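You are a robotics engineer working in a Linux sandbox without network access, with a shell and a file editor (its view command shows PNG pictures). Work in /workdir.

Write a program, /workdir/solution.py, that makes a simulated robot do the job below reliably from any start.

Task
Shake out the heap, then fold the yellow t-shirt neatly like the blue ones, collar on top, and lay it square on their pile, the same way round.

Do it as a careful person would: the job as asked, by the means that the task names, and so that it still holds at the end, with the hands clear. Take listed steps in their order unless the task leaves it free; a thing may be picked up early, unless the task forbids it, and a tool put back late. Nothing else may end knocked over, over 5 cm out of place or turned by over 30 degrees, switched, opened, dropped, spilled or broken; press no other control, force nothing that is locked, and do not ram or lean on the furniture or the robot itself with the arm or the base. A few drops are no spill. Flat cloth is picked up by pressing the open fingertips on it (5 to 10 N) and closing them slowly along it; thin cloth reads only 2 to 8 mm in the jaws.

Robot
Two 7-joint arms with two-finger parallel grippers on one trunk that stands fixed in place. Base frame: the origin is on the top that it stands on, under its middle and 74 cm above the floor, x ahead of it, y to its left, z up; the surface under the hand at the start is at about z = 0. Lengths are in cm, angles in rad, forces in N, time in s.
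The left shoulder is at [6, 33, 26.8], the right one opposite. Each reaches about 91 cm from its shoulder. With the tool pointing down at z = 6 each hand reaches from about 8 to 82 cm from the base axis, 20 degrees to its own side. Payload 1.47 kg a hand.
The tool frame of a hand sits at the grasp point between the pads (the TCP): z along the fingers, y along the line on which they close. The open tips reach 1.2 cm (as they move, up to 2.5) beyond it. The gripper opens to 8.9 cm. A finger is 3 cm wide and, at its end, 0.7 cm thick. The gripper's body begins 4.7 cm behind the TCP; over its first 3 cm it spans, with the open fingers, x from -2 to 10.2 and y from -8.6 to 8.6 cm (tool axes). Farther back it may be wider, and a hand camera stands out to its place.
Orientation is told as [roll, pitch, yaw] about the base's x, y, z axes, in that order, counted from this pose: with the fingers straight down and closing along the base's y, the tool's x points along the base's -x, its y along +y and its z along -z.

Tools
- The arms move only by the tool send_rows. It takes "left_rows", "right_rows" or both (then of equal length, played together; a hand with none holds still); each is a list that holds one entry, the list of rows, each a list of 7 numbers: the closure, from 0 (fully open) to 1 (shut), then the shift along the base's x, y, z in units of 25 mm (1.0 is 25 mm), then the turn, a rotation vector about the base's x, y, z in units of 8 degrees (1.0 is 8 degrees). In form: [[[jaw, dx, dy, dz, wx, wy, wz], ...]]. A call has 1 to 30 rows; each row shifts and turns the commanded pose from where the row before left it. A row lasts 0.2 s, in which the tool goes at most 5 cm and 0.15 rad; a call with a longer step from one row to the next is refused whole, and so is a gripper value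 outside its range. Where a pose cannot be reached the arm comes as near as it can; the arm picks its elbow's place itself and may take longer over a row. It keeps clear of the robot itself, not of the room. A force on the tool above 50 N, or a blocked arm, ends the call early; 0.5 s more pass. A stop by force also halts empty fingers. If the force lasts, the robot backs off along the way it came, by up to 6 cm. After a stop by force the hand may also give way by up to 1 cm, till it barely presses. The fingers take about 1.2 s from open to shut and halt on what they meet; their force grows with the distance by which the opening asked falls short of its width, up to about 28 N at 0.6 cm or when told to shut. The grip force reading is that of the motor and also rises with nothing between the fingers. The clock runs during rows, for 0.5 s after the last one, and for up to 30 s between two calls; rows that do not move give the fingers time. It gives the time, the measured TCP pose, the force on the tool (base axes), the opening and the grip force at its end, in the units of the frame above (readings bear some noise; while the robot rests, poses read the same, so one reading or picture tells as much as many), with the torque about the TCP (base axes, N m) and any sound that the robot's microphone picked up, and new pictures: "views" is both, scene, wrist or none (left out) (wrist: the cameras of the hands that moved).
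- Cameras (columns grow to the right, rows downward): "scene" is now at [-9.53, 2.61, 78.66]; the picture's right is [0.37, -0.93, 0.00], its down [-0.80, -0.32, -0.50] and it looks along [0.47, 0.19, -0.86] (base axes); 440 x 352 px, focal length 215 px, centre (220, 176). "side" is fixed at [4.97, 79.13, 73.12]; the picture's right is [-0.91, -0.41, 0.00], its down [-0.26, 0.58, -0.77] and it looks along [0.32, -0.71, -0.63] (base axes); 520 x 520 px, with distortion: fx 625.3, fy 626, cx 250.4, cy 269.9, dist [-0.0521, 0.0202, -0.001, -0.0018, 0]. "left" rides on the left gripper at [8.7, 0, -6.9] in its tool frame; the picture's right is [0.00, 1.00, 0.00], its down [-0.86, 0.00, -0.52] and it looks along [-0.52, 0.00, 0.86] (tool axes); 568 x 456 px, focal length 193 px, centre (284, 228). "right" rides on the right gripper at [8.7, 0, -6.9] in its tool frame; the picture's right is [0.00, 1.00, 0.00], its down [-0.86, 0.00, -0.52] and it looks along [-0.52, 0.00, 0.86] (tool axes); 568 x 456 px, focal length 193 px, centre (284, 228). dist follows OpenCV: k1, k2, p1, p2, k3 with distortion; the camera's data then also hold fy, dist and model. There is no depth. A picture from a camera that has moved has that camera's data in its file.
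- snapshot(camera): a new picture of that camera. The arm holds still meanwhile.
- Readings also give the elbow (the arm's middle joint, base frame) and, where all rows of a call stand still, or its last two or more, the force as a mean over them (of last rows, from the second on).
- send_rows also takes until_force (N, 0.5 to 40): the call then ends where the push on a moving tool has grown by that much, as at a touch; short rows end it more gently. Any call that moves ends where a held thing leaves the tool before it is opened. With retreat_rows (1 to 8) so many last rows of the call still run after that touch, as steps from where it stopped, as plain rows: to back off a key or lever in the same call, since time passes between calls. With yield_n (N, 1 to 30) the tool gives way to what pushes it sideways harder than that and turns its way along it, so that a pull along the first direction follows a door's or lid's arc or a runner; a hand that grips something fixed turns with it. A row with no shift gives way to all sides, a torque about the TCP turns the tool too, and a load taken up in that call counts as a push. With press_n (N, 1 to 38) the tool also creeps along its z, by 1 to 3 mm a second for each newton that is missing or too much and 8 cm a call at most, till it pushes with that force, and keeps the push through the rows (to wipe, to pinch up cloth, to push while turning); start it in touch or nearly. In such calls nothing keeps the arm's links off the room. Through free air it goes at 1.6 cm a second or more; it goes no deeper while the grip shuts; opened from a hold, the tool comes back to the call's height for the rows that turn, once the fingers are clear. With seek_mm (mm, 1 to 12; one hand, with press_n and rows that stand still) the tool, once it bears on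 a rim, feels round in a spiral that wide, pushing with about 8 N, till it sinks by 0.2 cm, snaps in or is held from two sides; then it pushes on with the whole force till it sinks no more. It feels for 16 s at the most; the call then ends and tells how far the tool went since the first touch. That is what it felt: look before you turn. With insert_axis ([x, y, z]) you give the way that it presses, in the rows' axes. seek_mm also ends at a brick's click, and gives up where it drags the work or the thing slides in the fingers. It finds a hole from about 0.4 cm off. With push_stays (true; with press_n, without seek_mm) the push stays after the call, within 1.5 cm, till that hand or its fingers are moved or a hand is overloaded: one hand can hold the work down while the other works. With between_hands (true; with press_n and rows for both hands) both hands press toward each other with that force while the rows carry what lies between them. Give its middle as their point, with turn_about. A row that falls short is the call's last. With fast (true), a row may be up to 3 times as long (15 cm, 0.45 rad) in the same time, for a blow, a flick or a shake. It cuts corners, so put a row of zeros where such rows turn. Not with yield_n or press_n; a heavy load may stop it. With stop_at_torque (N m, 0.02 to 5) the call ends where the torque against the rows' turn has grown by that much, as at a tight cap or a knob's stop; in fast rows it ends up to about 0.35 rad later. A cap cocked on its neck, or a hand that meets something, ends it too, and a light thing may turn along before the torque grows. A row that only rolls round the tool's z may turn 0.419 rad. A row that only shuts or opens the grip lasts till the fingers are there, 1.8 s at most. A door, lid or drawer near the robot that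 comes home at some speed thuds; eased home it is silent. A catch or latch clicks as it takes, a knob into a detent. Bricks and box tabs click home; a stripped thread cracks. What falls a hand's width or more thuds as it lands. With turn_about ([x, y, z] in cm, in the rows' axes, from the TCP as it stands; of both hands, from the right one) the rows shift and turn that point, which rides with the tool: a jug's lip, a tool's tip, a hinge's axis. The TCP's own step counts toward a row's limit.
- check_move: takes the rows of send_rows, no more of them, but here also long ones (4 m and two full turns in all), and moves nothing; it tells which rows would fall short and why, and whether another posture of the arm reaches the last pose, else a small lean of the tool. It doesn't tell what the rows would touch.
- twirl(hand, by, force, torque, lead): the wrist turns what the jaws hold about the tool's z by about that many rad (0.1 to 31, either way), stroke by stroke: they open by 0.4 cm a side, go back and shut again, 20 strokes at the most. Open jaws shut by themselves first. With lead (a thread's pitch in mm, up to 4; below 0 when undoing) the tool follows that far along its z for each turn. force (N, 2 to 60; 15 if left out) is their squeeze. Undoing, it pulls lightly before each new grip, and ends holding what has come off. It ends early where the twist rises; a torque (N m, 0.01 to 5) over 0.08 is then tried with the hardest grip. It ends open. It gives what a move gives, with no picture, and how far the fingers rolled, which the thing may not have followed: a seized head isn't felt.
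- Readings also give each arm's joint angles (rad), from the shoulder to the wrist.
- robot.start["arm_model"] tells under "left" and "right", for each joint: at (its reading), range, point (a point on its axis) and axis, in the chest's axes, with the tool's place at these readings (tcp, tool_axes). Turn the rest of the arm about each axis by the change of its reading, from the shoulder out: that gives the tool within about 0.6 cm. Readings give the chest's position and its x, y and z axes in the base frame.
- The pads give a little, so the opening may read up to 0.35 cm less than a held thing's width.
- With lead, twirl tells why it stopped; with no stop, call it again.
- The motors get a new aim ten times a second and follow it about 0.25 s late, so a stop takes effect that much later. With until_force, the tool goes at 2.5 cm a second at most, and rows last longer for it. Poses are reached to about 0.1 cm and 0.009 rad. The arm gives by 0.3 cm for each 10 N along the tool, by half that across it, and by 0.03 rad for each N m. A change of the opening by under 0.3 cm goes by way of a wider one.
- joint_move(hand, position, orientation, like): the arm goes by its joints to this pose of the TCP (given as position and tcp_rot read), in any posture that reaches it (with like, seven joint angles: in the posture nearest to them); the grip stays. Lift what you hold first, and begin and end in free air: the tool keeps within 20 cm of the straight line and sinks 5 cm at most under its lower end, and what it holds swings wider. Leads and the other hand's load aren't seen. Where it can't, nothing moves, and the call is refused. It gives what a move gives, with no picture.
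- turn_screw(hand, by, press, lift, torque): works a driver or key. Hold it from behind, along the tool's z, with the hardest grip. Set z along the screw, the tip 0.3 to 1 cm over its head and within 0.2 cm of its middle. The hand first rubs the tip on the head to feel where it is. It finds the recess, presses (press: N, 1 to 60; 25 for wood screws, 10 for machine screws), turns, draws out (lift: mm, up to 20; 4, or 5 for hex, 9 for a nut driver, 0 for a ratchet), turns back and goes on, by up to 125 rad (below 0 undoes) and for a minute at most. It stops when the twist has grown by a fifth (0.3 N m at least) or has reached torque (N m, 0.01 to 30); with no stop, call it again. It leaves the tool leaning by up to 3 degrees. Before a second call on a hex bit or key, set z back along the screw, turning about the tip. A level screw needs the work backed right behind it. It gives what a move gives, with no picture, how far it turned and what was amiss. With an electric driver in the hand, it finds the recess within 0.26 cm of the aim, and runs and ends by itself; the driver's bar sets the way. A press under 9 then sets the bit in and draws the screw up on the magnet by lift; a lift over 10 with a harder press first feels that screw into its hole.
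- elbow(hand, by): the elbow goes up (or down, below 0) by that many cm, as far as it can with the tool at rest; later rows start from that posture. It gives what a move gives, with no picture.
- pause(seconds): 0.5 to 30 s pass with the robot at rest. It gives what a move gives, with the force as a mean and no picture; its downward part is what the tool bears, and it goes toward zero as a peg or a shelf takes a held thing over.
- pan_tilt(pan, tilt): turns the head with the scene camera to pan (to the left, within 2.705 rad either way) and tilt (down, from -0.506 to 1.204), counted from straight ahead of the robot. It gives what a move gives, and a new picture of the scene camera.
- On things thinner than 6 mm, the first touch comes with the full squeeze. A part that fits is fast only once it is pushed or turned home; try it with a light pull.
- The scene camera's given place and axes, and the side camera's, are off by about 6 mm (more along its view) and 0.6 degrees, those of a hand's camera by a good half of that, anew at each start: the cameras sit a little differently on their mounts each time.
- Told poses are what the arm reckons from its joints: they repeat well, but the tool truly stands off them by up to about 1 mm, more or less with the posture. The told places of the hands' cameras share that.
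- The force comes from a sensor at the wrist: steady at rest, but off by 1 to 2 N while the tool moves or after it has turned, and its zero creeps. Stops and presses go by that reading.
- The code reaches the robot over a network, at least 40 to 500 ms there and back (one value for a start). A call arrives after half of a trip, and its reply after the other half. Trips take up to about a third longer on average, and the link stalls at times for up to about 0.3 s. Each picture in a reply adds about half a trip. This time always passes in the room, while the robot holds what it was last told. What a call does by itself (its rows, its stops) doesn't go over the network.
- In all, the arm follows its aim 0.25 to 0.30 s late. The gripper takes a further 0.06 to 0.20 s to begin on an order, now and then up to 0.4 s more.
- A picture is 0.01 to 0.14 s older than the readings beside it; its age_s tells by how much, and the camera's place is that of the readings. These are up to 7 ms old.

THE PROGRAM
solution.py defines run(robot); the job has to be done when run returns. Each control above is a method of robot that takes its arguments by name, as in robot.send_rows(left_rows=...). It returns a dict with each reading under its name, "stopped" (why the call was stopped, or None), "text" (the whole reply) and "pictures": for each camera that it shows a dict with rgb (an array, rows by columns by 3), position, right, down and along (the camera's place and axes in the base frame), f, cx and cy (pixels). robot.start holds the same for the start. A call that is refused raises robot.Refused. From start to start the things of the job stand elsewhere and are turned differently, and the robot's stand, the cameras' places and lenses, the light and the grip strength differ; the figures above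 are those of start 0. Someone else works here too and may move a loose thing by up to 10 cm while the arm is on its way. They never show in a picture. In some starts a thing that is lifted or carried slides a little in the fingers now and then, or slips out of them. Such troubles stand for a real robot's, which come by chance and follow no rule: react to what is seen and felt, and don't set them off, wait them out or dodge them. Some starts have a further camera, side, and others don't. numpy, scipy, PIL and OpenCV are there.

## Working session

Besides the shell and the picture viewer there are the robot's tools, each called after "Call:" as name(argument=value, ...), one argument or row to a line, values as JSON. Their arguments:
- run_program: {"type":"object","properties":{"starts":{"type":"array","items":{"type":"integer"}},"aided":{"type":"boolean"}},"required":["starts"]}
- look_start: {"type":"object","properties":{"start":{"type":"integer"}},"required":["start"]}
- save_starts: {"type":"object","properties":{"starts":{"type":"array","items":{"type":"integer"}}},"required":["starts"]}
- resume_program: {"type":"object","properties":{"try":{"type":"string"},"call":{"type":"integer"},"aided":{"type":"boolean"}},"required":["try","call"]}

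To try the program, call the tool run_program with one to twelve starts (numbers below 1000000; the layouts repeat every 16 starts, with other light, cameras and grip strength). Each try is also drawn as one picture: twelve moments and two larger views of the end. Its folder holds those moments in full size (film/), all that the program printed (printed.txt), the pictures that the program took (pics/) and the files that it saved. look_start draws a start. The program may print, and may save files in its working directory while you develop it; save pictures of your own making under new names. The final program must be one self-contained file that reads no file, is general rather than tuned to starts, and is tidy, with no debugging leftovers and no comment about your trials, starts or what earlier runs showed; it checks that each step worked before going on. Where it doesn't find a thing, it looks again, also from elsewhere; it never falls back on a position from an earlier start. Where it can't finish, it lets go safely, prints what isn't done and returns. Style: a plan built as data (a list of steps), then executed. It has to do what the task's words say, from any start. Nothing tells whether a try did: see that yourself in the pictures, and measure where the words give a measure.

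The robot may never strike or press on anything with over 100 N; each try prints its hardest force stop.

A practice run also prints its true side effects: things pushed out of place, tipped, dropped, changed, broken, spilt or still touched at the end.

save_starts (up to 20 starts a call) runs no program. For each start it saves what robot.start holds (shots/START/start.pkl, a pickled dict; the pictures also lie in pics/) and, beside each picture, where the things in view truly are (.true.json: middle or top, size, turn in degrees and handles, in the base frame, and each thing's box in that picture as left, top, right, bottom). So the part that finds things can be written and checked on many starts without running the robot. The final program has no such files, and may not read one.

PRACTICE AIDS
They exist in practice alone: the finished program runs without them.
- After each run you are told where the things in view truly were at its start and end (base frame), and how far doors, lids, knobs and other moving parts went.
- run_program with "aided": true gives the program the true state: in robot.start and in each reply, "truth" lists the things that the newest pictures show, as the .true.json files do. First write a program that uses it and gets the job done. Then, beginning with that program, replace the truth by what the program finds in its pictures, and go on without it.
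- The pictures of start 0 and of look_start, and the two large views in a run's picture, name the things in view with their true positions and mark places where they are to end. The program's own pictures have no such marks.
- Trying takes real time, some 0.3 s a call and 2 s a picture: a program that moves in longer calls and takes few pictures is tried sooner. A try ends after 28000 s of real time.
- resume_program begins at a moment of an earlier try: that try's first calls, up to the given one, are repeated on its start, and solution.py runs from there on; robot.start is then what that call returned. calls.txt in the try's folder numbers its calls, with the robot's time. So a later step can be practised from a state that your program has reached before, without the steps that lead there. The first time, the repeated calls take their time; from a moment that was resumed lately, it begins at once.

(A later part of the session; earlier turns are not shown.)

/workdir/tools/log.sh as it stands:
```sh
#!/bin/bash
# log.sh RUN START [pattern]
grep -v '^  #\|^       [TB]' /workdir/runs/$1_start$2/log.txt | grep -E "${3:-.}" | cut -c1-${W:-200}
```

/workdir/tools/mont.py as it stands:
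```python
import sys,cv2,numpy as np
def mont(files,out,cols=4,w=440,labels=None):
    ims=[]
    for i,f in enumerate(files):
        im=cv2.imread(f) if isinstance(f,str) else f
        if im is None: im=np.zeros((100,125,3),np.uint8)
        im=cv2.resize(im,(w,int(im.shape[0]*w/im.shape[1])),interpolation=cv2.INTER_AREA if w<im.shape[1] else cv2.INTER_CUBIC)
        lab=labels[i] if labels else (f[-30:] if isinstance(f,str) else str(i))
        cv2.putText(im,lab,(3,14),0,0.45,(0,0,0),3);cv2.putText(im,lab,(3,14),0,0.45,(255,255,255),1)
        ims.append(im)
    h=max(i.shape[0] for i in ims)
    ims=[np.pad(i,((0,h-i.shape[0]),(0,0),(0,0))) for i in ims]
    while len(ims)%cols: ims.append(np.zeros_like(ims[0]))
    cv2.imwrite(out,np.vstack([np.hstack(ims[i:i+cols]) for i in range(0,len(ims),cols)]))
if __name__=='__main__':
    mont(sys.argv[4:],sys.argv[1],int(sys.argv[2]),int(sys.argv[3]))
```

Call:
run_program(
  starts=[16,17,18,19,20,21,22,23,24,27,28,29],
  aided=true,
)

```text
start 16: the program ran to its end; ended at 720 s after 332 calls; force stops 0; side effects: wt tee is still touched; picture: runs/029_start16/film.png
truly, at the start (base frame, cm): yellow t-shirt middle [29.7, 24.7, 3.5], its own corners (two of the hem, then the upper outer ends) [[28.8, 29.5, 0.1], [30.7, 24.5, 0.1], [22.9, 15.1, 0.1], [25.2, 23.3, 0.1]], the middle of its top edge [26.5, 22.5, 5.8], 16% lying open; blue link lead middle [34.8, 0.0, 0.2]; red link lead middle [44.8, -2.0, 0.3]; blue barrel plug middle [37.0, -9.3, 0.6], turned 180.0 degrees; red barrel plug middle [42.6, -9.3, 0.6], turned -3.0 degrees; blue barrel plug middle [32.6, -9.3, 0.6], turned 0.0 degrees; red barrel plug middle [47.0, -9.3, 0.6], turned -176.0 degrees; white link lead middle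 [24.8, -2.5, 0.3]; white barrel plug middle [27.0, -9.3, 0.6], turned -175.0 degrees; white barrel plug middle [22.6, -9.3, 0.6], turned -4.0 degrees
truly, at the end (base frame, cm): yellow t-shirt middle [34.2, 28.6, 30.9], its own corners (two of the hem, then the upper outer ends) [[34.3, 22.4, 6.5], [29.4, 31.1, 22.8], [40.1, 33.2, 59.1], [25.3, 26.7, 10.1]], the middle of its top edge [35.7, 33.7, 33.5], 11% lying open; blue barrel plug middle [32.6, -9.3, 0.6], turned 0.0 degrees; white barrel plug middle [27.0, -9.3, 0.6], turned -175.0 degrees; blue barrel plug middle [37.0, -9.3, 0.6], turned 180.0 degrees; white barrel plug middle [22.6, -9.3, 0.6], turned -4.0 degrees; red barrel plug middle [42.6, -9.3, 0.6], turned -3.0 degrees; red barrel plug middle [47.0, -9.3, 0.6], turned -176.0 degrees; white link lead middle [24.8, -2.5, 0.3]; blue link lead middle [34.8, 0.0, 0.2]
see that it lies flat: the shirt is creased
see that it is folded neatly: the front is not on top
pick up the heap: the shirt is no longer where it was seen
take its lowest corner: the right arm fell short
take its lowest corner: the right arm fell short
take its lowest corner: the right arm fell short
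take its lowest corner: the right arm fell short
take its lowest corner: the right arm fell short
take its lowest corner: the right arm fell short
take its lowest corner: the right arm fell short
shake it out: stopped in row 6 (right hand): the held thing left the tool; the commanded pose is now the measured one
lay it out by the sleeves: the collar does not lie free

start 17: the program ran to its end; ended at 788 s after 339 calls; force stops 0; side effects: none; picture: runs/029_start17/film.png
truly, at the start (base frame, cm): yellow t-shirt middle [31.2, 6.6, 3.5], its own corners (two of the hem, then the upper outer ends) [[28.0, 10.3, 0.1], [32.1, 6.9, 0.1], [29.9, -5.1, 0.1], [27.9, 3.1, 0.1]], the middle of its top edge [29.5, 3.2, 5.8], 16% lying open; red link lead middle [39.8, -22.0, 0.3]; blue link lead middle [29.8, -20.0, 0.2]; red barrel plug middle [37.6, -29.3, 0.6], turned -3.0 degrees; red barrel plug middle [42.0, -29.3, 0.6], turned -176.0 degrees; blue barrel plug middle [32.0, -29.3, 0.6], turned 180.0 degrees; blue barrel plug middle [27.6, -29.3, 0.6], turned 0.0 degrees; white link lead middle [19.8, -22.5, 0.3]; white barrel plug middle [22.0, -29.3, 0.6], turned -176.0 degrees
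truly, at the end (base frame, cm): yellow t-shirt middle [40.9, 10.8, 0.8], its own corners (two of the hem, then the upper outer ends) [[66.1, 13.8, 0.7], [64.8, 6.2, 1.7], [31.7, 7.1, 2.9], [31.3, 20.5, 2.4]], the middle of its top edge [19.1, 11.0, 0.2], 55% lying open; blue link lead middle [29.8, -20.0, 0.2]; white link lead middle [19.8, -22.5, 0.3]; red link lead middle [39.8, -22.0, 0.3]; white barrel plug middle [17.6, -29.3, 0.6], turned -4.0 degrees; blue barrel plug middle [27.6, -29.3, 0.6], turned 0.0 degrees; blue barrel plug middle [32.0, -29.3, 0.6], turned 180.0 degrees; folded blue t-shirt middle [12.2, 61.7, 4.0], turned -111.0 degrees; folded blue t-shirt middle [13.2, 62.0, 1.9], turned -114.0 degrees; pile board middle [12.8, 61.8, 0.5], turned -112.0 degrees
lay it flat by the hem: the hem does not lie open
lay it flat by the hem: the hem does not lie open
fold in the left side: the folded side sticks out
take its lowest corner: there is no room for both hands at the lowest corner
take its lowest corner: there is no room for both hands at the lowest corner
see that it lies flat: the shirt lies with its front up

start 18: the program ran to its end; ended at 728 s after 321 calls; force stops 0; side effects: none; picture: runs/029_start18/film.png
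truly, at the start (base frame, cm): yellow t-shirt middle [29.2, -0.6, 3.5], its own corners (two of the hem, then the upper outer ends) [[25.1, 2.1, 0.1], [30.0, 0.0, 0.1], [31.3, -12.1, 0.1], [27.1, -4.8, 0.1]], the middle of its top edge [28.5, -4.4, 5.8], 16% lying open; red link lead middle [39.8, -27.0, 0.3]; red barrel plug middle [37.6, -34.3, 0.6], turned -3.0 degrees; red barrel plug middle [42.0, -34.3, 0.6], turned -176.0 degrees; blue link lead middle [29.8, -25.0, 0.2]; blue barrel plug middle [32.0, -34.3, 0.6], turned 180.0 degrees; blue barrel plug middle [27.6, -34.3, 0.6], turned 0.0 degrees; white barrel plug middle [22.0, -34.3, 0.6], turned -175.0 degrees; white link lead middle [19.8, -27.5, 0.3]; white barrel plug middle [17.6, -34.3, 0.6], turned -4.0 degrees
truly, at the end (base frame, cm): yellow t-shirt middle [35.1, 11.1, 0.7], its own corners (two of the hem, then the upper outer ends) [[43.8, 17.1, 0.2], [30.2, 40.4, 0.3], [58.2, 20.0, 0.8], [22.1, -12.2, 0.1]], the middle of its top edge [44.1, -4.9, 0.2], 63% lying open; blue link lead middle [29.8, -25.0, 0.2]; white link lead middle [19.8, -27.5, 0.3]; white barrel plug middle [22.0, -34.3, 0.6], turned -175.0 degrees; white barrel plug middle [17.6, -34.3, 0.6], turned -4.0 degrees; blue barrel plug middle [27.6, -34.3, 0.6], turned 0.0 degrees; red link lead middle [39.8, -27.0, 0.3]; blue barrel plug middle [32.0, -34.3, 0.6], turned 180.0 degrees; red barrel plug middle [37.6, -34.3, 0.6], turned -3.0 degrees; red barrel plug middle [42.0, -34.3, 0.6], turned -176.0 degrees
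fold in the right side: the left arm fell short
fold in the right side: the left arm fell short
fold in the right side: the left arm fell short
fold in the left side: the folded side sticks out
take its lowest corner: there is no room for both hands at the lowest corner
lay it out by the sleeves: the collar does not lie free
lay it out by the sleeves: the collar does not lie free
lay it out by the sleeves: the collar does not lie free
lay it out by the sleeves: the collar does not lie free

start 19: the program ran to its end; ended at 727 s after 306 calls; force stops 0; side effects: wt tee is still touched; picture: runs/029_start19/film.png
truly, at the start (base frame, cm): yellow t-shirt middle [33.4, 0.5, 3.5], its own corners (two of the hem, then the upper outer ends) [[30.0, 4.1, 0.1], [34.3, 0.9, 0.1], [32.9, -11.2, 0.1], [30.4, -3.1, 0.1]], the middle of its top edge [31.9, -3.0, 5.8], 16% lying open; red link lead middle [44.8, -27.0, 0.3]; blue link lead middle [34.8, -25.0, 0.2]; red barrel plug middle [42.6, -34.3, 0.6], turned -3.0 degrees; blue barrel plug middle [37.0, -34.3, 0.6], turned 180.0 degrees; red barrel plug middle [47.0, -34.3, 0.6], turned -176.0 degrees; blue barrel plug middle [32.6, -34.3, 0.6], turned 0.0 degrees; white link lead middle [24.8, -27.5, 0.3]; white barrel plug middle [27.0, -34.3, 0.6], turned -175.0 degrees; white barrel plug middle [22.6, -34.3, 0.6], turned -4.0 degrees
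truly, at the end (base frame, cm): yellow t-shirt middle [42.6, 7.0, 32.7], its own corners (two of the hem, then the upper outer ends) [[43.3, 22.9, 9.7], [45.3, -9.1, 9.3], [43.1, -20.2, 45.2], [42.4, 33.4, 46.0]], the middle of its top edge [45.8, 7.3, 35.9], 17% lying open
see that it lies flat: a corner of the hem is turned in
fold in the right side: the folded side sticks out
take its lowest corner: there is no room for both hands at the lowest corner
take its lowest corner: there is no room for both hands at the lowest corner
take its lowest corner: there is no room for both hands at the lowest corner
take its lowest corner: there is no room for both hands at the lowest corner
lay it flat by the hem: the shirt lies bunched
lay it out by the sleeves: stopped in row 3 (right hand): the held thing left the tool; the commanded pose is now the measured one

start 20: the program ran to its end; ended at 425 s after 164 calls; force stops 0; side effects: none; picture: runs/029_start20/film.png
truly, at the start (base frame, cm): yellow t-shirt middle [29.8, 7.6, 3.5], its own corners (two of the hem, then the upper outer ends) [[27.0, 11.6, 0.1], [30.8, 7.8, 0.1], [27.4, -3.9, 0.1], [26.2, 4.4, 0.1]], the middle of its top edge [27.8, 4.3, 5.8], 16% lying open; red link lead middle [39.8, -22.0, 0.3]; red barrel plug middle [42.0, -29.3, 0.6], turned -176.0 degrees; red barrel plug middle [37.6, -29.3, 0.6], turned -3.0 degrees; blue link lead middle [29.8, -20.0, 0.2]; blue barrel plug middle [32.0, -29.3, 0.6], turned 180.0 degrees; blue barrel plug middle [27.6, -29.3, 0.6], turned 0.0 degrees; white link lead middle [19.8, -22.5, 0.3]; white barrel plug middle [22.0, -29.3, 0.6], turned -175.0 degrees; white barrel plug middle [17.6, -29.3, 0.6], turned -4.0 degrees
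truly, at the end (base frame, cm): yellow t-shirt middle [9.9, 73.5, 6.2], its own corners (two of the hem, then the upper outer ends) [[21.9, 79.5, 6.0], [21.8, 69.9, 6.0], [10.5, 65.4, 6.1], [7.8, 77.8, 6.3]], the middle of its top edge [21.2, 73.5, 5.8], 28% lying open; blue link lead middle [29.8, -20.0, 0.2]; red link lead middle [39.8, -22.0, 0.3]; blue barrel plug middle [32.0, -29.3, 0.6], turned 180.0 degrees; blue barrel plug middle [27.6, -29.3, 0.6], turned 0.0 degrees; red barrel plug middle [37.6, -29.3, 0.6], turned -3.0 degrees; white link lead middle [19.8, -22.5, 0.3]; folded blue t-shirt middle [9.9, 73.7, 4.0], turned -88.0 degrees; white barrel plug middle [22.0, -29.3, 0.6], turned -175.0 degrees; red barrel plug middle [42.0, -29.3, 0.6], turned -176.0 degrees; white barrel plug middle [17.6, -29.3, 0.6], turned -4.0 degrees; folded blue t-shirt middle [10.8, 74.2, 1.9], turned -91.0 degrees

start 21: the program ran to its end; ended at 377 s after 157 calls; force stops 0; side effects: none; picture: runs/029_start21/film.png
truly, at the start (base frame, cm): yellow t-shirt middle [30.1, 0.8, 3.5], its own corners (two of the hem, then the upper outer ends) [[27.7, 5.1, 0.1], [31.1, 1.0, 0.1], [26.6, -10.3, 0.1], [26.3, -1.9, 0.1]], the middle of its top edge [27.8, -2.2, 5.8], 16% lying open; blue link lead middle [29.8, -25.0, 0.2]; red link lead middle [39.8, -27.0, 0.3]; blue barrel plug middle [32.0, -34.3, 0.6], turned 180.0 degrees; red barrel plug middle [37.6, -34.3, 0.6], turned -3.0 degrees; blue barrel plug middle [27.6, -34.3, 0.6], turned 0.0 degrees; white link lead middle [19.8, -27.5, 0.3]; red barrel plug middle [42.0, -34.3, 0.6], turned -176.0 degrees; white barrel plug middle [22.0, -34.3, 0.6], turned -176.0 degrees;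 white barrel plug middle [17.6, -34.3, 0.6], turned -4.0 degrees
truly, at the end (base frame, cm): yellow t-shirt middle [5.8, 66.5, 6.1], its own corners (two of the hem, then the upper outer ends) [[19.1, 68.9, 5.8], [18.0, 61.7, 6.3], [3.5, 60.8, 5.9], [4.9, 71.7, 6.1]], the middle of its top edge [16.7, 65.9, 5.6], 28% lying open; blue link lead middle [29.8, -25.0, 0.2]; red link lead middle [39.8, -27.0, 0.3]; white link lead middle [19.8, -27.5, 0.3]; blue barrel plug middle [32.0, -34.3, 0.6], turned 180.0 degrees; blue barrel plug middle [27.6, -34.3, 0.6], turned 0.0 degrees; red barrel plug middle [37.6, -34.3, 0.6], turned -3.0 degrees; white barrel plug middle [22.0, -34.3, 0.6], turned -176.0 degrees; red barrel plug middle [42.0, -34.3, 0.6], turned -176.0 degrees; folded blue t-shirt middle [8.0, 66.1, 1.9], turned -95.0 degrees

start 22: the program ran to its end; ended at 855 s after 340 calls; force stops 0; side effects: none; picture: runs/029_start22/film.png
truly, at the start (base frame, cm): yellow t-shirt middle [30.6, 9.0, 3.5], its own corners (two of the hem, then the upper outer ends) [[27.8, 12.9, 0.1], [31.6, 9.2, 0.1], [28.4, -2.5, 0.1], [27.2, 5.8, 0.1]], the middle of its top edge [28.7, 5.7, 5.8], 16% lying open; red link lead middle [39.8, -17.0, 0.3]; blue link lead middle [29.8, -15.0, 0.2]; red barrel plug middle [37.6, -24.3, 0.6], turned -3.0 degrees; red barrel plug middle [42.0, -24.3, 0.6], turned -176.0 degrees; blue barrel plug middle [32.0, -24.3, 0.6], turned 180.0 degrees; blue barrel plug middle [27.6, -24.3, 0.6], turned 0.0 degrees; white link lead middle [19.8, -17.5, 0.3]; white barrel plug middle [22.0, -24.3, 0.6], turned -176.0 degrees; white barrel plug middle [17.6, -24.3, 0.6], turned -4.0 degrees
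truly, at the end (base frame, cm): yellow t-shirt middle [12.8, 74.9, 6.2], its own corners (two of the hem, then the upper outer ends) [[23.4, 82.5, 5.9], [25.7, 74.7, 5.4], [14.2, 69.6, 6.5], [9.1, 78.3, 5.8]], the middle of its top edge [23.2, 79.3, 5.9], 28% lying open; blue link lead middle [30.2, -15.3, 0.3]; blue barrel plug middle [32.0, -24.7, 0.6], turned -1.0 degrees; blue barrel plug middle [27.6, -24.5, 0.6], turned -2.0 degrees; red barrel plug middle [37.6, -24.3, 0.6], turned -3.0 degrees; red link lead middle [39.8, -17.0, 0.3]; red barrel plug middle [42.0, -24.3, 0.6], turned -176.0 degrees; white barrel plug middle [22.0, -24.3, 0.6], turned -176.0 degrees; white link lead middle [19.8, -17.5, 0.3]; white barrel plug middle [17.6, -24.3, 0.6], turned -4.0 degrees; folded blue t-shirt middle [11.6, 75.3, 4.0], turned -70.0 degrees
see that it is folded neatly: the folded shirt is creased
see that it lies flat: a corner of the hem is turned in

start 23: the program ran to its end; ended at 453 s after 169 calls; force stops 0; side effects: none; picture: runs/029_start23/film.png
truly, at the start (base frame, cm): yellow t-shirt middle [28.0, -2.5, 3.5], its own corners (two of the hem, then the upper outer ends) [[25.2, 1.4, 0.1], [29.0, -2.3, 0.1], [25.9, -14.0, 0.1], [24.6, -5.7, 0.1]], the middle of its top edge [26.1, -5.8, 5.8], 16% lying open; blue link lead middle [34.8, -30.0, 0.2]; red link lead middle [44.8, -32.0, 0.3]; blue barrel plug middle [37.0, -39.3, 0.6], turned 180.0 degrees; blue barrel plug middle [32.6, -39.3, 0.6], turned 0.0 degrees; red barrel plug middle [42.6, -39.3, 0.6], turned -3.0 degrees; white link lead middle [24.8, -32.5, 0.3]; white barrel plug middle [27.0, -39.3, 0.6], turned -175.0 degrees; red barrel plug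 middle [47.0, -39.3, 0.6], turned -176.0 degrees; white barrel plug middle [22.6, -39.3, 0.6], turned -4.0 degrees
truly, at the end (base frame, cm): yellow t-shirt middle [11.7, 62.6, 6.2], its own corners (two of the hem, then the upper outer ends) [[21.0, 71.5, 6.4], [22.4, 62.1, 6.7], [13.8, 56.4, 5.9], [8.1, 67.5, 5.9]], the middle of its top edge [22.9, 65.9, 5.5], 27% lying open; blue link lead middle [34.8, -30.0, 0.2]; folded blue t-shirt middle [10.9, 62.5, 4.0], turned -72.0 degrees; white link lead middle [24.8, -32.5, 0.3]; red link lead middle [44.8, -32.0, 0.3]; folded blue t-shirt middle [13.4, 64.0, 1.9], turned -73.0 degrees

start 24: the program ran to its end; ended at 517 s after 202 calls; force stops 0; side effects: none; picture: runs/029_start24/film.png
truly, at the start (base frame, cm): yellow t-shirt middle [25.2, 34.9, 3.5], its own corners (two of the hem, then the upper outer ends) [[23.3, 39.4, 0.1], [26.2, 35.0, 0.1], [20.7, 24.1, 0.1], [21.1, 32.5, 0.1]], the middle of its top edge [22.6, 32.1, 5.8], 16% lying open; blue barrel plug middle [37.0, 0.7, 0.6], turned 180.0 degrees; red barrel plug middle [42.6, 0.7, 0.6], turned -3.0 degrees; blue link lead middle [34.8, 10.0, 0.2]; blue barrel plug middle [32.6, 0.7, 0.6], turned 0.0 degrees; red link lead middle [44.8, 8.0, 0.3]; red barrel plug middle [47.0, 0.7, 0.6], turned -176.0 degrees; white barrel plug middle [27.0, 0.7, 0.6], turned -175.0 degrees; white link lead middle [24.8, 7.5, 0.3]; white barrel plug middle [22.6, 0.7, 0.6], turned -4.0 degrees
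truly, at the end (base frame, cm): yellow t-shirt middle [16.9, 96.1, 6.2], its own corners (two of the hem, then the upper outer ends) [[28.6, 99.1, 5.8], [28.4, 91.4, 6.9], [15.5, 92.5, 5.8], [14.8, 99.1, 5.5]], the middle of its top edge [27.8, 95.5, 6.0], 28% lying open; folded blue t-shirt middle [16.8, 96.3, 4.0], turned -93.0 degrees; blue barrel plug middle [32.6, 0.7, 0.6], turned 180.0 degrees; blue barrel plug middle [37.0, 0.7, 0.6], turned 179.0 degrees; white barrel plug middle [27.0, 0.7, 0.6], turned -175.0 degrees; wiring chart middle [61.2, -30.0, 13.3], turned -90.0 degrees; white barrel plug middle [22.6, 0.7, 0.6], turned -4.0 degrees
see that it lies flat: a corner of the hem is turned in

start 27: the program ran to its end; ended at 479 s after 203 calls; force stops 0; side effects: none; picture: runs/029_start27/film.png
truly, at the start (base frame, cm): yellow t-shirt middle [31.3, -12.5, 3.5], its own corners (two of the hem, then the upper outer ends) [[27.8, -9.1, 0.1], [32.2, -12.1, 0.1], [31.1, -24.2, 0.1], [28.4, -16.2, 0.1]], the middle of its top edge [29.9, -16.1, 5.8], 16% lying open; red barrel plug middle [37.6, -44.3, 0.6], turned -3.0 degrees; red barrel plug middle [42.0, -44.3, 0.6], turned -176.0 degrees; blue barrel plug middle [32.0, -44.3, 0.6], turned 180.0 degrees; blue barrel plug middle [27.6, -44.3, 0.6], turned 0.0 degrees; red link lead middle [39.8, -37.0, 0.3]; wiring chart middle [56.2, -75.0, 13.3], turned -90.0 degrees; white barrel plug middle [22.0, -44.3, 0.6], turned -175.0 degrees; blue link lead middle [29.8, -35.0, 0.2]; white barrel plug middle [17.6, -44.3, 0.6], turned -4.0 degrees; white link lead middle [19.8, -37.5, 0.3]
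truly, at the end (base frame, cm): yellow t-shirt middle [12.3, 59.7, 6.2], its own corners (two of the hem, then the upper outer ends) [[23.6, 67.3, 6.2], [26.3, 59.3, 7.2], [9.9, 52.2, 5.9], [8.1, 64.1, 5.9]], the middle of its top edge [23.2, 60.5, 5.7], 29% lying open; folded blue t-shirt middle [13.0, 58.1, 4.0], turned -78.0 degrees; blue link lead middle [29.8, -35.0, 0.2]; folded blue t-shirt middle [14.2, 58.8, 1.9], turned -80.0 degrees
lay it out by the sleeves: stopped in row 4 (right hand): the held thing left the tool; the commanded pose is now the measured one

start 28: the program ran to its end; ended at 312 s after 197 calls; force stops 0; side effects: none; picture: runs/029_start28/film.png
truly, at the start (base frame, cm): yellow t-shirt middle [25.8, 37.3, 3.5], its own corners (two of the hem, then the upper outer ends) [[24.5, 42.0, 0.1], [26.8, 37.2, 0.1], [19.8, 27.2, 0.1], [21.4, 35.5, 0.1]], the middle of its top edge [22.8, 34.9, 5.8], 17% lying open; blue barrel plug middle [37.0, 0.7, 0.6], turned 180.0 degrees; blue link lead middle [34.8, 10.0, 0.2]; red barrel plug middle [42.6, 0.7, 0.6], turned -3.0 degrees; red link lead middle [44.8, 8.0, 0.3]; blue barrel plug middle [32.6, 0.7, 0.6], turned 0.0 degrees; red barrel plug middle [47.0, 0.7, 0.6], turned -176.0 degrees; white barrel plug middle [27.0, 0.7, 0.6], turned -176.0 degrees; white link lead middle [24.8, 7.5, 0.3]; white barrel plug middle [22.6, 0.7, 0.6], turned -4.0 degrees
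truly, at the end (base frame, cm): yellow t-shirt middle [25.3, 36.9, 3.2], its own corners (two of the hem, then the upper outer ends) [[24.5, 42.0, 0.1], [26.8, 37.1, 0.1], [16.5, 26.1, 1.4], [21.4, 35.3, 0.1]], the middle of its top edge [20.5, 34.8, 4.2], 18% lying open; white link lead middle [24.8, 7.5, 0.3]; blue link lead middle [34.8, 10.0, 0.2]; white barrel plug middle [22.6, 0.7, 0.6], turned -4.0 degrees; white barrel plug middle [27.0, 0.7, 0.6], turned -176.0 degrees; blue barrel plug middle [32.6, 0.7, 0.6], turned 0.0 degrees; blue barrel plug middle [37.0, 0.7, 0.6], turned 180.0 degrees; red link lead middle [44.8, 8.0, 0.3]; red barrel plug middle [42.6, 0.7, 0.6], turned -3.0 degrees; red barrel plug middle [47.0, 0.7, 0.6], turned -176.0 degrees
he measured one
could not recover: the right arm fell short
pick up the heap: stopped in row 1 (left hand): the arm was blocked (arm near the other arm); the commanded pose is now the measured one
could not recover: the right arm fell short
pick up the heap: stopped in row 1 (left hand): the arm was blocked (arm near the other arm); the commanded pose is now the measured one
could not recover: the right arm fell short
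pick up the heap: stopped in row 1 (left hand): the arm was blocked (arm near the other arm); the commanded pose is now the measured one
could not recover: the right arm fell short
pick up the heap: stopped in row 1 (left hand): the arm was blocked (arm near the other arm); the commanded pose is now the measured one
could not recover: the right arm fell short
pick up the heap: stopped in row 1 (left hand): the arm was blocked (arm near the other arm); the commanded pose is now the measured one
could not recover: the right arm fell short
pick up the heap: stopped in row 1 (left hand): the arm was blocked (arm near the other arm); the commanded pose is now the measured one
could not recover: the right arm fell short
pick up the heap: stopped in row 1 (left hand): the arm was blocked (arm near the other arm); the commanded pose is now the measured one
could not recover: the right arm fell short
pick up the heap: stopped in row 1 (left hand): the arm was blocked (arm near the other arm); the commanded pose is now the measured one
could not recover: the right arm fell short
pick up the heap: stopped in row 1 (left hand): the arm was blocked (arm near the other arm); the commanded pose is now the measured one
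could not recover: the right arm fell short
pick up the heap: stopped in row 1 (left hand): the arm was blocked (arm near the other arm); the commanded pose is now the measured one
could not recover: the right arm fell short
pick up the heap: stopped in row 1 (left hand): the arm was blocked (arm near the other arm); the commanded pose is now the measured one
could not recover: the right arm fell short
while stopping: the right arm fell short
not done: pick up the heap; shake it out; take its lowest corner; lay it out corner to corner; lay it out by the sleeves; lay it flat by the hem; see that it lies flat; fold in the right side; fold in the left side; fold the collar end over; see that it is folded neatly; bring the pile up to it; lay it on the pile; see that it lies square on the pile; put the pile back; see that it still lies on the pile

start 29: the program ran to its end; ended at 400 s after 164 calls; force stops 0; side effects: none; picture: runs/029_start29/film.png
truly, at the start (base frame, cm): yellow t-shirt middle [26.3, 2.9, 3.5], its own corners (two of the hem, then the upper outer ends) [[22.7, 6.2, 0.1], [27.2, 3.3, 0.1], [26.6, -8.8, 0.1], [23.6, -1.0, 0.1]], the middle of its top edge [25.1, -0.8, 5.8], 16% lying open; red link lead middle [39.8, -27.0, 0.3]; blue link lead middle [29.8, -25.0, 0.2]; red barrel plug middle [42.0, -34.3, 0.6], turned -176.0 degrees; red barrel plug middle [37.6, -34.3, 0.6], turned -3.0 degrees; blue barrel plug middle [32.0, -34.3, 0.6], turned 180.0 degrees; blue barrel plug middle [27.6, -34.3, 0.6], turned 0.0 degrees; white link lead middle [19.8, -27.5, 0.3]; white barrel plug middle [22.0, -34.3, 0.6], turned -175.0 degrees
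truly, at the end (base frame, cm): yellow t-shirt middle [11.2, 67.4, 6.2], its own corners (two of the hem, then the upper outer ends) [[24.7, 65.5, 5.6], [20.0, 57.3, 6.0], [8.9, 63.7, 5.7], [12.0, 74.2, 5.9]], the middle of its top edge [21.1, 63.3, 5.7], 29% lying open; blue link lead middle [29.8, -25.0, 0.2]; red link lead middle [39.8, -27.0, 0.3]; folded blue t-shirt middle [11.0, 66.9, 4.0], turned -115.0 degrees; white link lead middle [19.8, -27.5, 0.3]; blue barrel plug middle [32.0, -34.3, 0.6], turned 180.0 degrees; blue barrel plug middle [27.6, -34.3, 0.6], turned 0.0 degrees; red barrel plug middle [37.6, -34.3, 0.6], turned -3.0 degrees; red barrel plug middle [42.0, -34.3, 0.6], turned -176.0 degrees; white barrel plug middle [22.0, -34.3, 0.6], turned -175.0 degrees; folded blue t-shirt middle [12.0, 67.4, 1.9], turned -118.0 degrees
```

```bash
cd /workdir; grep -v '       [TB]' runs/029_start28/log.txt | sed -n '1,34p' | cut -c1-300
```

```text
VARIANT {'sleeve_end': 26.0, 'sleeve_bite': 2.2, 'sleeve_drop': 10.0, 'hem_bite': 2.4, 'hem_z': 0.65, 'hem_way': 0.3, 'hem_over': 1.0, 'hem_over_pair': 0.3, 'end_bite': 3.8, 'over': 1.2, 'load_end': 2.4, 'arc': (0.32, 0.5, 0.28), 'id': 28} 08:56:32
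STEP look over the table @0 r0
  #1 r3 t6.6  L[47.1 55.4 44.4] F[-0.9 -0.8 0.2] o8.88 j7 -0.6 ez56 R[31.9 -18.0 40.3] F[-1.8 -3.0 -0.7] o8.88 j7 1.1 ez54
  #3 r5 t9.4  L[26.7 44.0 47.5] F[-1.1 -0.7 -0.2] o8.88 j7 -0.7 ez51 R[31.9 -18.0 40.3] F[-1.7 -2.9 -0.5] o8.88 j7 1.1 ez54
  #5 r8 t12.7  L[43.4 37.2 46.6] F[-1.0 -0.5 0.0] o8.88 j7 -0.3 ez55 R[31.9 -18.0 40.3] F[-1.6 -2.9 -0.8] o8.88 j7 1.1 ez54
  #7 r11 t17.7  L[14.7 86.0 46.4] F[-1.3 -0.3 0.3] o8.88 j7 -1.5 ez54 R[31.9 -18.0 40.3] F[-1.7 -2.9 -0.7] o8.88 j7 1.1 ez54
pile <15.1 99.3 -22.8deg 28.0x23.0> <15.0 98.8 -23.2deg 23.5x20.5>
table 74.0 17.25 47.25 <44.8 32.4 -8.0deg 48.9x35.5> <15.0 98.8 -23.2deg 24.5x21.5>
STEP have the pile out of the way @8 r12
STEP pick up the heap @8 r12
  #9 r14 t22.4  L[28.0 41.6 44.5] F[-1.0 -0.7 0.0] o8.88 j7 -0.7 ez49 R[31.9 -18.0 40.4] F[-1.8 -3.0 -0.7] o8.88 j7 1.1 ez54
  #11 r17 t26.5  L[32.0 69.9 40.6] F[-1.0 -0.3 -0.3] o8.88 j7 -0.3 ez56 R[31.9 -18.0 40.3] F[-1.7 -2.8 -0.6] o8.88 j7 1.1 ez54
  #12 r18 t30.1  L[32.0 70.0 40.6] F[-0.9 -0.4 -0.1] o8.88 j7 -0.3 ez56 R[21.9 24.3 17.4] F[-1.8 -3.2 -0.8] o4.56 j7 1.4 ez49
off right [4.32 0.14] [20.9 28.2 13. ] right hand out of reach, approached as far as the arm can: row 12 (row 12: the arm would meet the other arm; short by 0.6 cm and 0.017 rad)
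  #13 r19 t31.3  L[32.0 69.9 40.6] F[-1.0 -0.3 0.0] o8.88 j7 -0.3 ez56 R[21.9 24.4 17.4] F[-2.0 -3.2 -0.9] o4.28 j7 1.4 ez49
off right [4.23 0.14] [20.9 28.2 13. ] right hand out of reach, approached as far as the arm can: row 1 (row 1: the arm would meet the other arm; short by 2.0 cm and 0.07 rad)
SETBACK pick up the heap the right arm fell short
  #14 r20 t33.9  L[32.0 69.9 40.6] F[-1.3 -0.3 0.0] o6.2 j7 -0.3 ez56 R[21.9 24.4 17.4] F[-2.0 -3.5 -0.8] o6.16 j7 1.4 ez49
  #15 r21 t35.0  L[32.0 69.9 40.6] F[-1.2 -0.3 0.0] o6.2 j7 -0.3 ez56 R[21.9 24.4 17.4] F[-2.1 -3.4 -0.8] o6.16 j7 1.4 ez49
off right [3.1 0. ] [21.8 24.4 18. ] right hand out of reach, approached as far as the arm can: row 1 (row 1: the arm would meet the other arm; short by 3.1 cm and 0.0 rad)
SETBACK in recovery the right arm fell short
STEP pick up the heap @15 r21
  #16 r23 t38.6  L[27.8 41.9 44.5] F[-0.8 -0.4 -0.3] o8.88 j7 -0.7 ez49 R[31.9 -18.1 40.4] F[-1.9 -2.9 -0.8] o8.88 j7 1.1 ez54
  #18 r25 t41.7  L[32.1 70.1 40.6] F[-0.7 -0.1 -0.2] o8.88 j7 -0.3 ez56 R[31.9 -18.1 40.4] F[-1.9 -3.2 -0.7] o8.88 j7 1.1 ez54
  #19 r27 t45.3  L[32.0 70.0 40.6] F[-1.0 -0.5 0.1] o8.88 j7 -0.3 ez56 R[21.8 24.6 17.2] F[-2.0 -3.1 -0.4] o4.24 j7 1.4 ez49
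off right [3.73 0.13] [20.9 28.  13. ] right hand out of reach, approached as far as the arm can: row 13 (row 13: the arm would meet the other arm; short by 3.7 cm and 0.122 rad)
  #20 r28 t46.5  L[32.0 70.0 40.6] F[-1.0 -0.7 0.1] o8.88 j7 -0.3 ez56 R[21.8 24.5 17.2] F[-1.8 -3.4 -0.7] o4.24 j7 1.4 ez49
off right [3.77 0.13] [20.9 28.  13. ] right hand out of reach, approached as far as the arm can: row 1 (row 1: the arm would meet the other arm; short by 1.8 cm and 0.07 rad)
SETBACK pick up the heap the right arm fell short
  #21 r29 t48.2  L[32.0 70.0 40.6] F[-0.9 -0.7 0.1] o6.16 j7 -0.3 ez56 R[21.9 24.5 17.2] F[-1.8 -3.4 -0.5] o6.24 j7 1.4 ez49
  #22 r29 t49.3  L[32.0 70.0 40.6] F[-0.9 -0.5 0.3] o6.16 j7 -0.3 ez56 R[21.9 24.5 17.2] F[-1.8 -3.5 -0.7] o6.24 j7 1.4 ez49
off right [3.32 0.  ] [21.7 24.6 18. ] right hand out of reach, approached as far as the arm can: row 1 (row 1: the arm would meet the other arm; short by 3.3 cm and 0.0 rad)
SETBACK in recovery the right arm fell short
STEP pick up the heap @22 r29
```

```bash
cd /workdir && timeout 100 python3 - <<'E' 2>/dev/null
import sys,glob,re; sys.path.insert(0,'/workdir/tools')
from mont import mont
fs=[];ls=[]
for s in (16,17,18,19):
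    g=sorted(glob.glob(f'/workdir/runs/029_start{s}/v*.jpg')); n=0; started=False
    for f in g:
        k,tag=re.search(r'v(\d+)_(\w+)',f).groups()
        if tag=='heap' and started: break
        if tag in('side','strip','packet'): started=True; fs.append(f); ls.append(f'{s} {k} {tag}')
mont(fs,'/workdir/view/a.png',7,280,ls)
E
for s in 16 17 18 19; do echo == $s; W=200 tools/log.sh 029 $s '^side|^flap|JUDGE side|SETBACK fold' | head -16; done
```

```text
== 16
side -1 <45.6 30.3 -8.3deg 48.6x35.4> 15.6 20.9 19.9 17.8 17.3 17.5 17.6 17.8 17.8 | 16.7 21.3 21.4 18.6 18.1 18.1 17.6 17.4 17.4
flap -1 [-12.2  19.7  10.9   0. ] right -0.13
flap -1 [21.4 14.7 10.4  0.9] left -3.03
side -1 <45.9 30.3 -8.1deg 48.6x35.4> 15.9 20.9 19.8 17.3 17.3 17.3 17.5 17.5 17.4 | 10.4 10.2 10.2 10.5 10.5 10.5 10.4 10.1 9.4
JUDGE side 0 {'folded side sticks out': -0.11, 'e is folded in too far': 0.46}
side 1 <45.9 30.3 -8.1deg 48.6x35.4> 15.9 20.9 19.8 17.3 17.3 17.3 17.5 17.7 17.4 | 10.4 10.2 10.2 10.5 10.5 10.3 10.4 10.1 9.4
flap 1 [-12.2  18.4  10.9   0. ] left -0.16
side 1 <45.8 30.3 -8.0deg 48.6x35.4> 10.9 10.9 10.5 10.5 10.7 11.0 12.4 15.4 16.8 | 10.3 10.1 10.2 10.5 10.5 10.5 10.4 10.2 9.4
flap 1 [19.  14.6  9.7  2.2] left 2.85
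side 1 <45.8 30.3 -8.0deg 48.6x35.4> 10.9 10.9 10.6 10.8 10.7 10.9 10.9 10.9 10.3 | 10.3 10.1 10.2 10.5 10.5 10.5 10.4 10.2 9.4
JUDGE side 0 {'folded side sticks out': 0.25, 'e is folded in too far': 0.13}
== 17
side -1 <41.4 9.2 -3.8deg 49.3x35.4> 16.7 20.6 22.2 18.0 17.6 17.7 17.6 17.7 17.5 | 15.3 19.7 21.4 19.8 18.0 17.9 17.8 17.4 17.6
flap -1 [-12.3  18.4  11.    0. ] right -0.05
flap -1 [22.3 15.  10.5  0.3] left -3.17
side -1 <41.6 8.9 -4.3deg 49.3x35.4> 16.9 20.8 22.4 17.8 17.7 17.6 17.5 17.7 17.5 | 10.5 10.6 10.4 10.5 10.6 10.5 10.1 9.7 9.6
JUDGE side 0 {'folded side sticks out': -0.12, 'e is folded in too far': 0.43}
side 1 <41.6 8.9 -4.3deg 49.3x35.4> 16.9 20.8 22.5 18.3 17.7 17.6 17.7 17.7 17.5 | 10.5 10.6 10.4 10.5 10.6 10.2 10.1 9.7 9.6
flap 1 [-12.3  19.7  11.    0. ] left -0.07
side 1 <41.7 8.9 -4.6deg 49.3x35.4> 11.1 11.2 10.9 11.1 11.5 11.9 12.3 12.5 12.9 | 10.5 10.6 10.5 10.6 10.6 10.2 10.1 9.7 9.5
JUDGE side 0 {'folded side sticks out': 1.61, 'e is folded in too far': -0.02}
SETBACK fold in the left side the folded side sticks out
side -1 <41.0 10.2 -2.7deg 49.1x34.6> 14.1 19.1 19.9 20.6 17.6 17.6 17.6 17.1 16.6 | 17.1 19.4 20.7 17.7 17.5 17.5 17.2 17.0 17.0
flap -1 [-12.3  18.1  11.    0. ] right -0.03
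flap -1 [21.9 14.7 10.5  0.7] left -3.15
side -1 <41.4 10.3 -2.3deg 49.1x34.6> 14.5 19.4 20.1 20.6 17.5 17.5 17.5 17.1 16.6 | 10.6 10.4 10.4 10.5 10.2 10.3 10.1 9.9 9.2
JUDGE side 1 {'folded side sticks out': -0.25, 'e is folded in too far': 0.57}
side 1 <41.4 10.3 -2.3deg 49.1x34.6> 14.5 19.4 20.1 20.3 17.5 17.5 17.5 17.1 16.6 | 10.6 10.4 10.4 10.5 10.2 10.3 10.1 9.9 9.2
== 18
side -1 <41.1 6.9 -4.2deg 48.0x34.4> 14.8 19.2 20.3 17.9 17.0 17.1 17.3 17.1 16.9 | 16.8 20.4 21.3 19.7 17.4 17.2 17.1 17.0 16.9
flap -1 [-12.   18.8  10.7   0. ] right -0.03
flap -1 [21.9 14.  10.2  0.1] left -3.19
SETBACK fold in the right side the left arm fell short
side -1 <41.1 6.9 -4.2deg 48.0x34.4> 14.8 19.2 20.3 17.9 17.0 17.1 17.3 17.1 17.0 | 16.8 20.4 21.1 19.5 17.4 17.2 17.1 17.0 16.9
flap -1 [-12.   18.6  10.7   0. ] right -0.1
flap -1 [22.2 13.7 10.2 -0.2] left -3.19
SETBACK fold in the right side the left arm fell short
side -1 <41.2 6.9 -4.4deg 48.0x34.4> 14.7 19.1 20.3 17.6 17.0 17.2 17.3 17.2 16.8 | 16.9 20.5 21.4 19.8 17.4 17.2 17.1 16.9 16.8
flap -1 [-12.   18.8  10.7   0. ] right -0.03
flap -1 [22.1 13.9 10.2 -0.1] left -3.19
SETBACK fold in the right side the left arm fell short
side -1 <41.0 6.9 -4.8deg 48.0x34.4> 15.1 19.0 20.2 17.1 17.0 17.2 17.4 17.3 17.0 | 16.1 20.4 21.3 19.8 17.4 17.2 17.1 16.9 16.7
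flap -1 [-12.   18.8  10.7   0. ] right -0.1
flap -1 [22.4 13.5 10.2 -0.4] left -3.19
side -1 <41.1 6.9 -4.6deg 48.0x34.4> 14.9 19.0 20.2 17.1 17.0 17.2 17.1 17.0 16.9 | 9.5 9.6 9.7 10.0 10.4 10.5 10.5 10.2 9.8
== 19
side -1 <44.1 8.6 -3.7deg 49.4x35.1> 15.2 20.8 21.1 21.7 17.3 17.6 17.5 17.6 17.6 | 17.1 21.5 22.3 18.9 18.1 18.0 17.4 17.1 17.0
flap -1 [-12.4  19.9  10.9   0. ] right -0.08
flap -1 [23.  14.6 10.4 -0.3] left -3.22
side -1 <44.3 8.5 -3.6deg 49.4x35.1> 15.3 20.9 21.2 21.5 17.4 17.7 17.6 17.4 17.5 | 11.3 11.7 11.4 11.5 11.5 11.9 12.0 11.7 11.9
JUDGE side 0 {'folded side sticks out': 1.05, 'e is folded in too far': -0.26}
SETBACK fold in the right side the folded side sticks out
```

View /workdir/view/a.png

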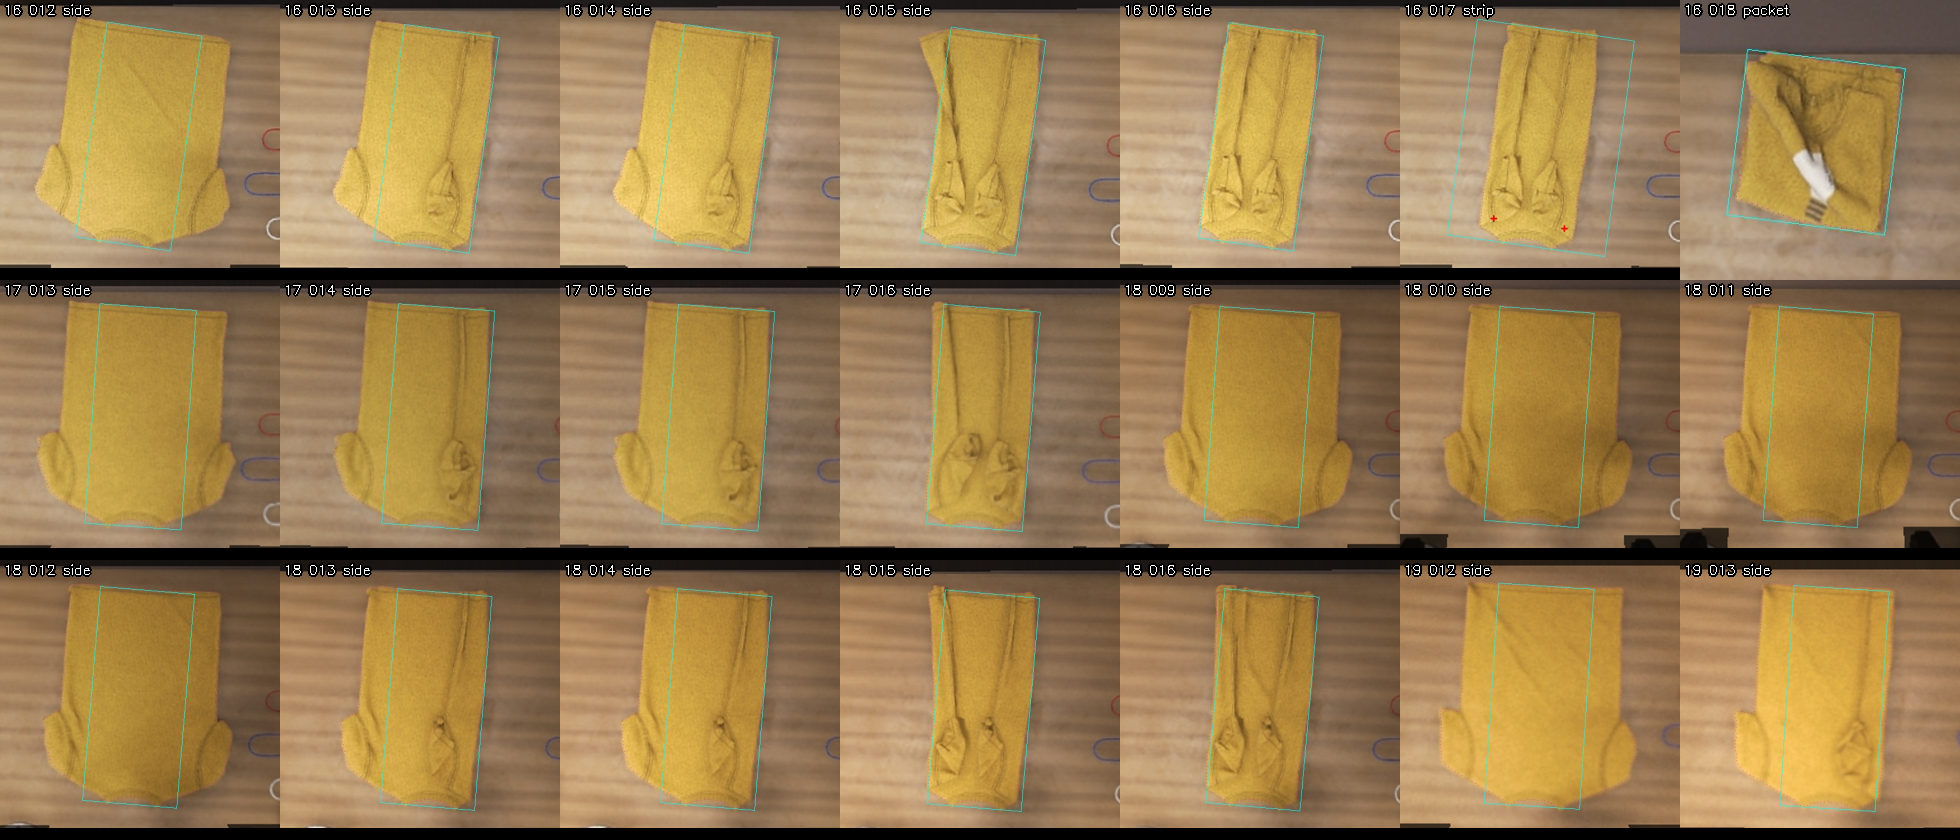

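```bash
cd /workdir && for s in 16 20 28; do stat -c '%y' runs/029_start$s/log.txt; tail -1 runs/029_start$s/log.txt | cut -c1-60; done; grep -m1 -B5 -A3 'SETBACK fold in the right side the left arm' runs/029_start18/log.txt | grep -v '       [TB]' | cut -c1-300;  grep -m1 -B5 'SETBACK take its lowest corner the right arm' runs/029_start16/log.txt | grep -v '       [TB]' | cut -c1-300; W=200 tools/log.sh 029 18 '^side|^flap|JUDGE side|SETBACK fold' | sed -n '17,26p'; awk '/STEP fold in the right/,/SETBACK/' runs/029_start19/log.txt | grep '^  #' | head -10 | cut -c1-150
```

```text
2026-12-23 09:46:34.102213589 +0000

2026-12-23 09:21:10.386140746 +0000
loaded <11.6 74.1 1.3deg 26.3x22.8> <10.5 74.0 3.9deg 23.5x2
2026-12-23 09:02:48.843441235 +0000
off right [4.92 0.  ] [18.9 26.5 18. ] right hand out of rea
  #84 r825 t195.7  L[54.6 -6.0 23.0] F[-0.2 0.0 0.1] o4.24 j7 -1.2 ez40 R[28.8 -17.6 20.7] F[1.2 0.3 0.3] o4.28 j7 0.7 ez53
off left [11.34  0.85] [ 61.8 -10.8  13. ] left hand out of reach, approached as far as the arm can: row 1 (row 1: joint 1 at its end (1 is at the shoulder); short by 1.8 cm and 0.14 rad)
off right [6.94 0.14] [ 27.7 -13.1  13. ] left hand out of reach, approached as far as the arm can: row 1 (row 1: joint 1 at its end (1 is at the shoulder); short by 1.8 cm and 0.14 rad)
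  #85 r826 t196.6  L[54.6 -6.0 23.0] F[-0.2 0.1 0.2] o4.24 j7 -1.2 ez40 R[28.8 -17.6 20.7] F[1.0 0.2 0.4] o4.28 j7 0.7 ez53
elbow left 1.2
SETBACK fold in the right side the left arm fell short
  #86 r827 t197.9  L[54.6 -5.9 23.0] F[0.0 0.1 -0.3] o6.24 j7 -1.2 ez40 R[28.8 -17.6 20.7] F[0.9 0.3 0.4] o6.28 j7 0.7 ez53
  #87 r828 t198.8  L[54.6 -5.9 23.0] F[0.0 0.1 -0.1] o6.24 j7 -1.2 ez40 R[28.8 -17.6 20.7] F[1.2 0.2 0.2] o6.28 j7 0.7 ez53
STEP fold in the right side @87 r828
  #186 r1667 t405.1  L[65.1 50.8 14.1] F[0.1 0.7 0.2] o0.45 j7 -0.1 ez51 R[29.2 20.1 36.4] F[-0.7 -0.7 -0.5] o7.67 j7 1.2 ez53
off right [30.75  0.93] [41.7 40.  13. ] right hand out of reach, approached as far as the arm can: row 2 (row 2: the arm would meet the other arm; short by 3.3 cm and 0.087 rad)
  #187 r1675 t406.6  L[65.1 50.8 14.1] F[0.0 0.6 0.2] o0.45 j7 -0.1 ez51 R[29.2 20.1 36.4] F[-0.7 -0.5 -0.3] o4.28 j7 1.2 ez53
off right [30.75  0.93] [41.7 40.  13. ] right hand out of reach, approached as far as the arm can: row 1 (row 1: the arm would meet the other arm; short by 3.9 cm and 0.122 rad)
SETBACK take its lowest corner the right arm fell short
JUDGE side 0 {'folded side sticks out': 0.05, 'e is folded in too far': 0.4}
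side 1 <41.1 6.9 -4.6deg 48.0x34.4> 14.9 19.0 20.2 17.3 17.0 17.2 17.3 17.0 16.9 | 9.5 9.6 9.7 10.0 10.4 10.5 10.5 10.2 9.8
flap 1 [-12.   17.7  10.7   0. ] left -0.07
side 1 <41.2 7.0 -4.9deg 48.0x34.4> 10.7 11.1 10.8 10.7 11.2 11.9 12.3 13.0 13.9 | 9.4 9.5 9.8 10.1 10.4 10.5 10.5 10.1 9.7
flap 1 [20.9 11.7  9.5  1.1] left -3.13
side 1 <41.4 7.1 -5.0deg 48.0x34.4> 10.8 11.0 11.0 10.9 10.8 11.3 11.5 11.7 12.1 | 9.5 9.6 9.9 10.2 10.5 10.6 10.4 10.0 9.8
JUDGE side 0 {'folded side sticks out': 1.21, 'e is folded in too far': -0.11}
SETBACK fold in the left side the folded side sticks out
  #102 r1055 t250.3  L[35.8 8.6 44.4] F[1.5 -1.2 -0.3] o8.88 j7 0.7 ez56 R[31.9 -33.6 40.4] F[0.2 -0.1 0.6] o8.88 j7 0.8 ez53
  #104 r1061 t256.6  L[65.7 -9.3 15.5] F[0.1 -0.6 -0.1] o4.23 j7 -2.5 ez41 R[30.2 -12.8 15.4] F[0.0 0.0 0.6] o4.21 j7 0.7 ez55
  #106 r1064 t258.8  L[65.8 -9.4 4.7] F[0.0 -0.2 -0.1] o4.23 j7 -2.5 ez37 R[30.2 -12.8 4.7] F[0.0 -0.1 0.8] o4.21 j7 0.7 ez57
  #107 r1070 t260.2  L[65.9 -9.4 3.0] F[0.1 0.2 5.4] o4.28 j7 -2.5 ez36 R[30.4 -12.4 2.5] F[-1.1 2.6 11.3] o4.37 j7 0.7 ez56
  #108 r1090 t263.1  L[66.1 -7.7 2.8] F[0.4 -1.5 5.2] o0.23 j7 -2.6 ez36 R[30.5 -10.8 2.7] F[0.6 -2.2 8.4] o0.23 j7 0.8 ez56
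  #109 r1116 t266.9  L[66.5 0.9 4.3] F[0.0 -0.2 0.1] o0.23 j7 -2.7 ez39 R[31.5 7.4 4.2] F[0.2 -0.3 0.5] o0.23 j7 1.3 ez52
  #110 r1128 t269.1  L[66.7 4.5 13.1] F[0.3 0.0 -0.4] o2.48 j7 -2.7 ez43 R[31.7 10.9 13.1] F[0.5 0.1 0.2] o2.53 j7 1.2 ez54
  #111 r1134 t275.1  L[35.7 8.6 44.4] F[1.1 -1.3 -0.4] o8.88 j7 0.7 ez56 R[31.8 -33.5 40.4] F[0.1 0.1 0.7] o8.88 j7 0.8 ez52
```

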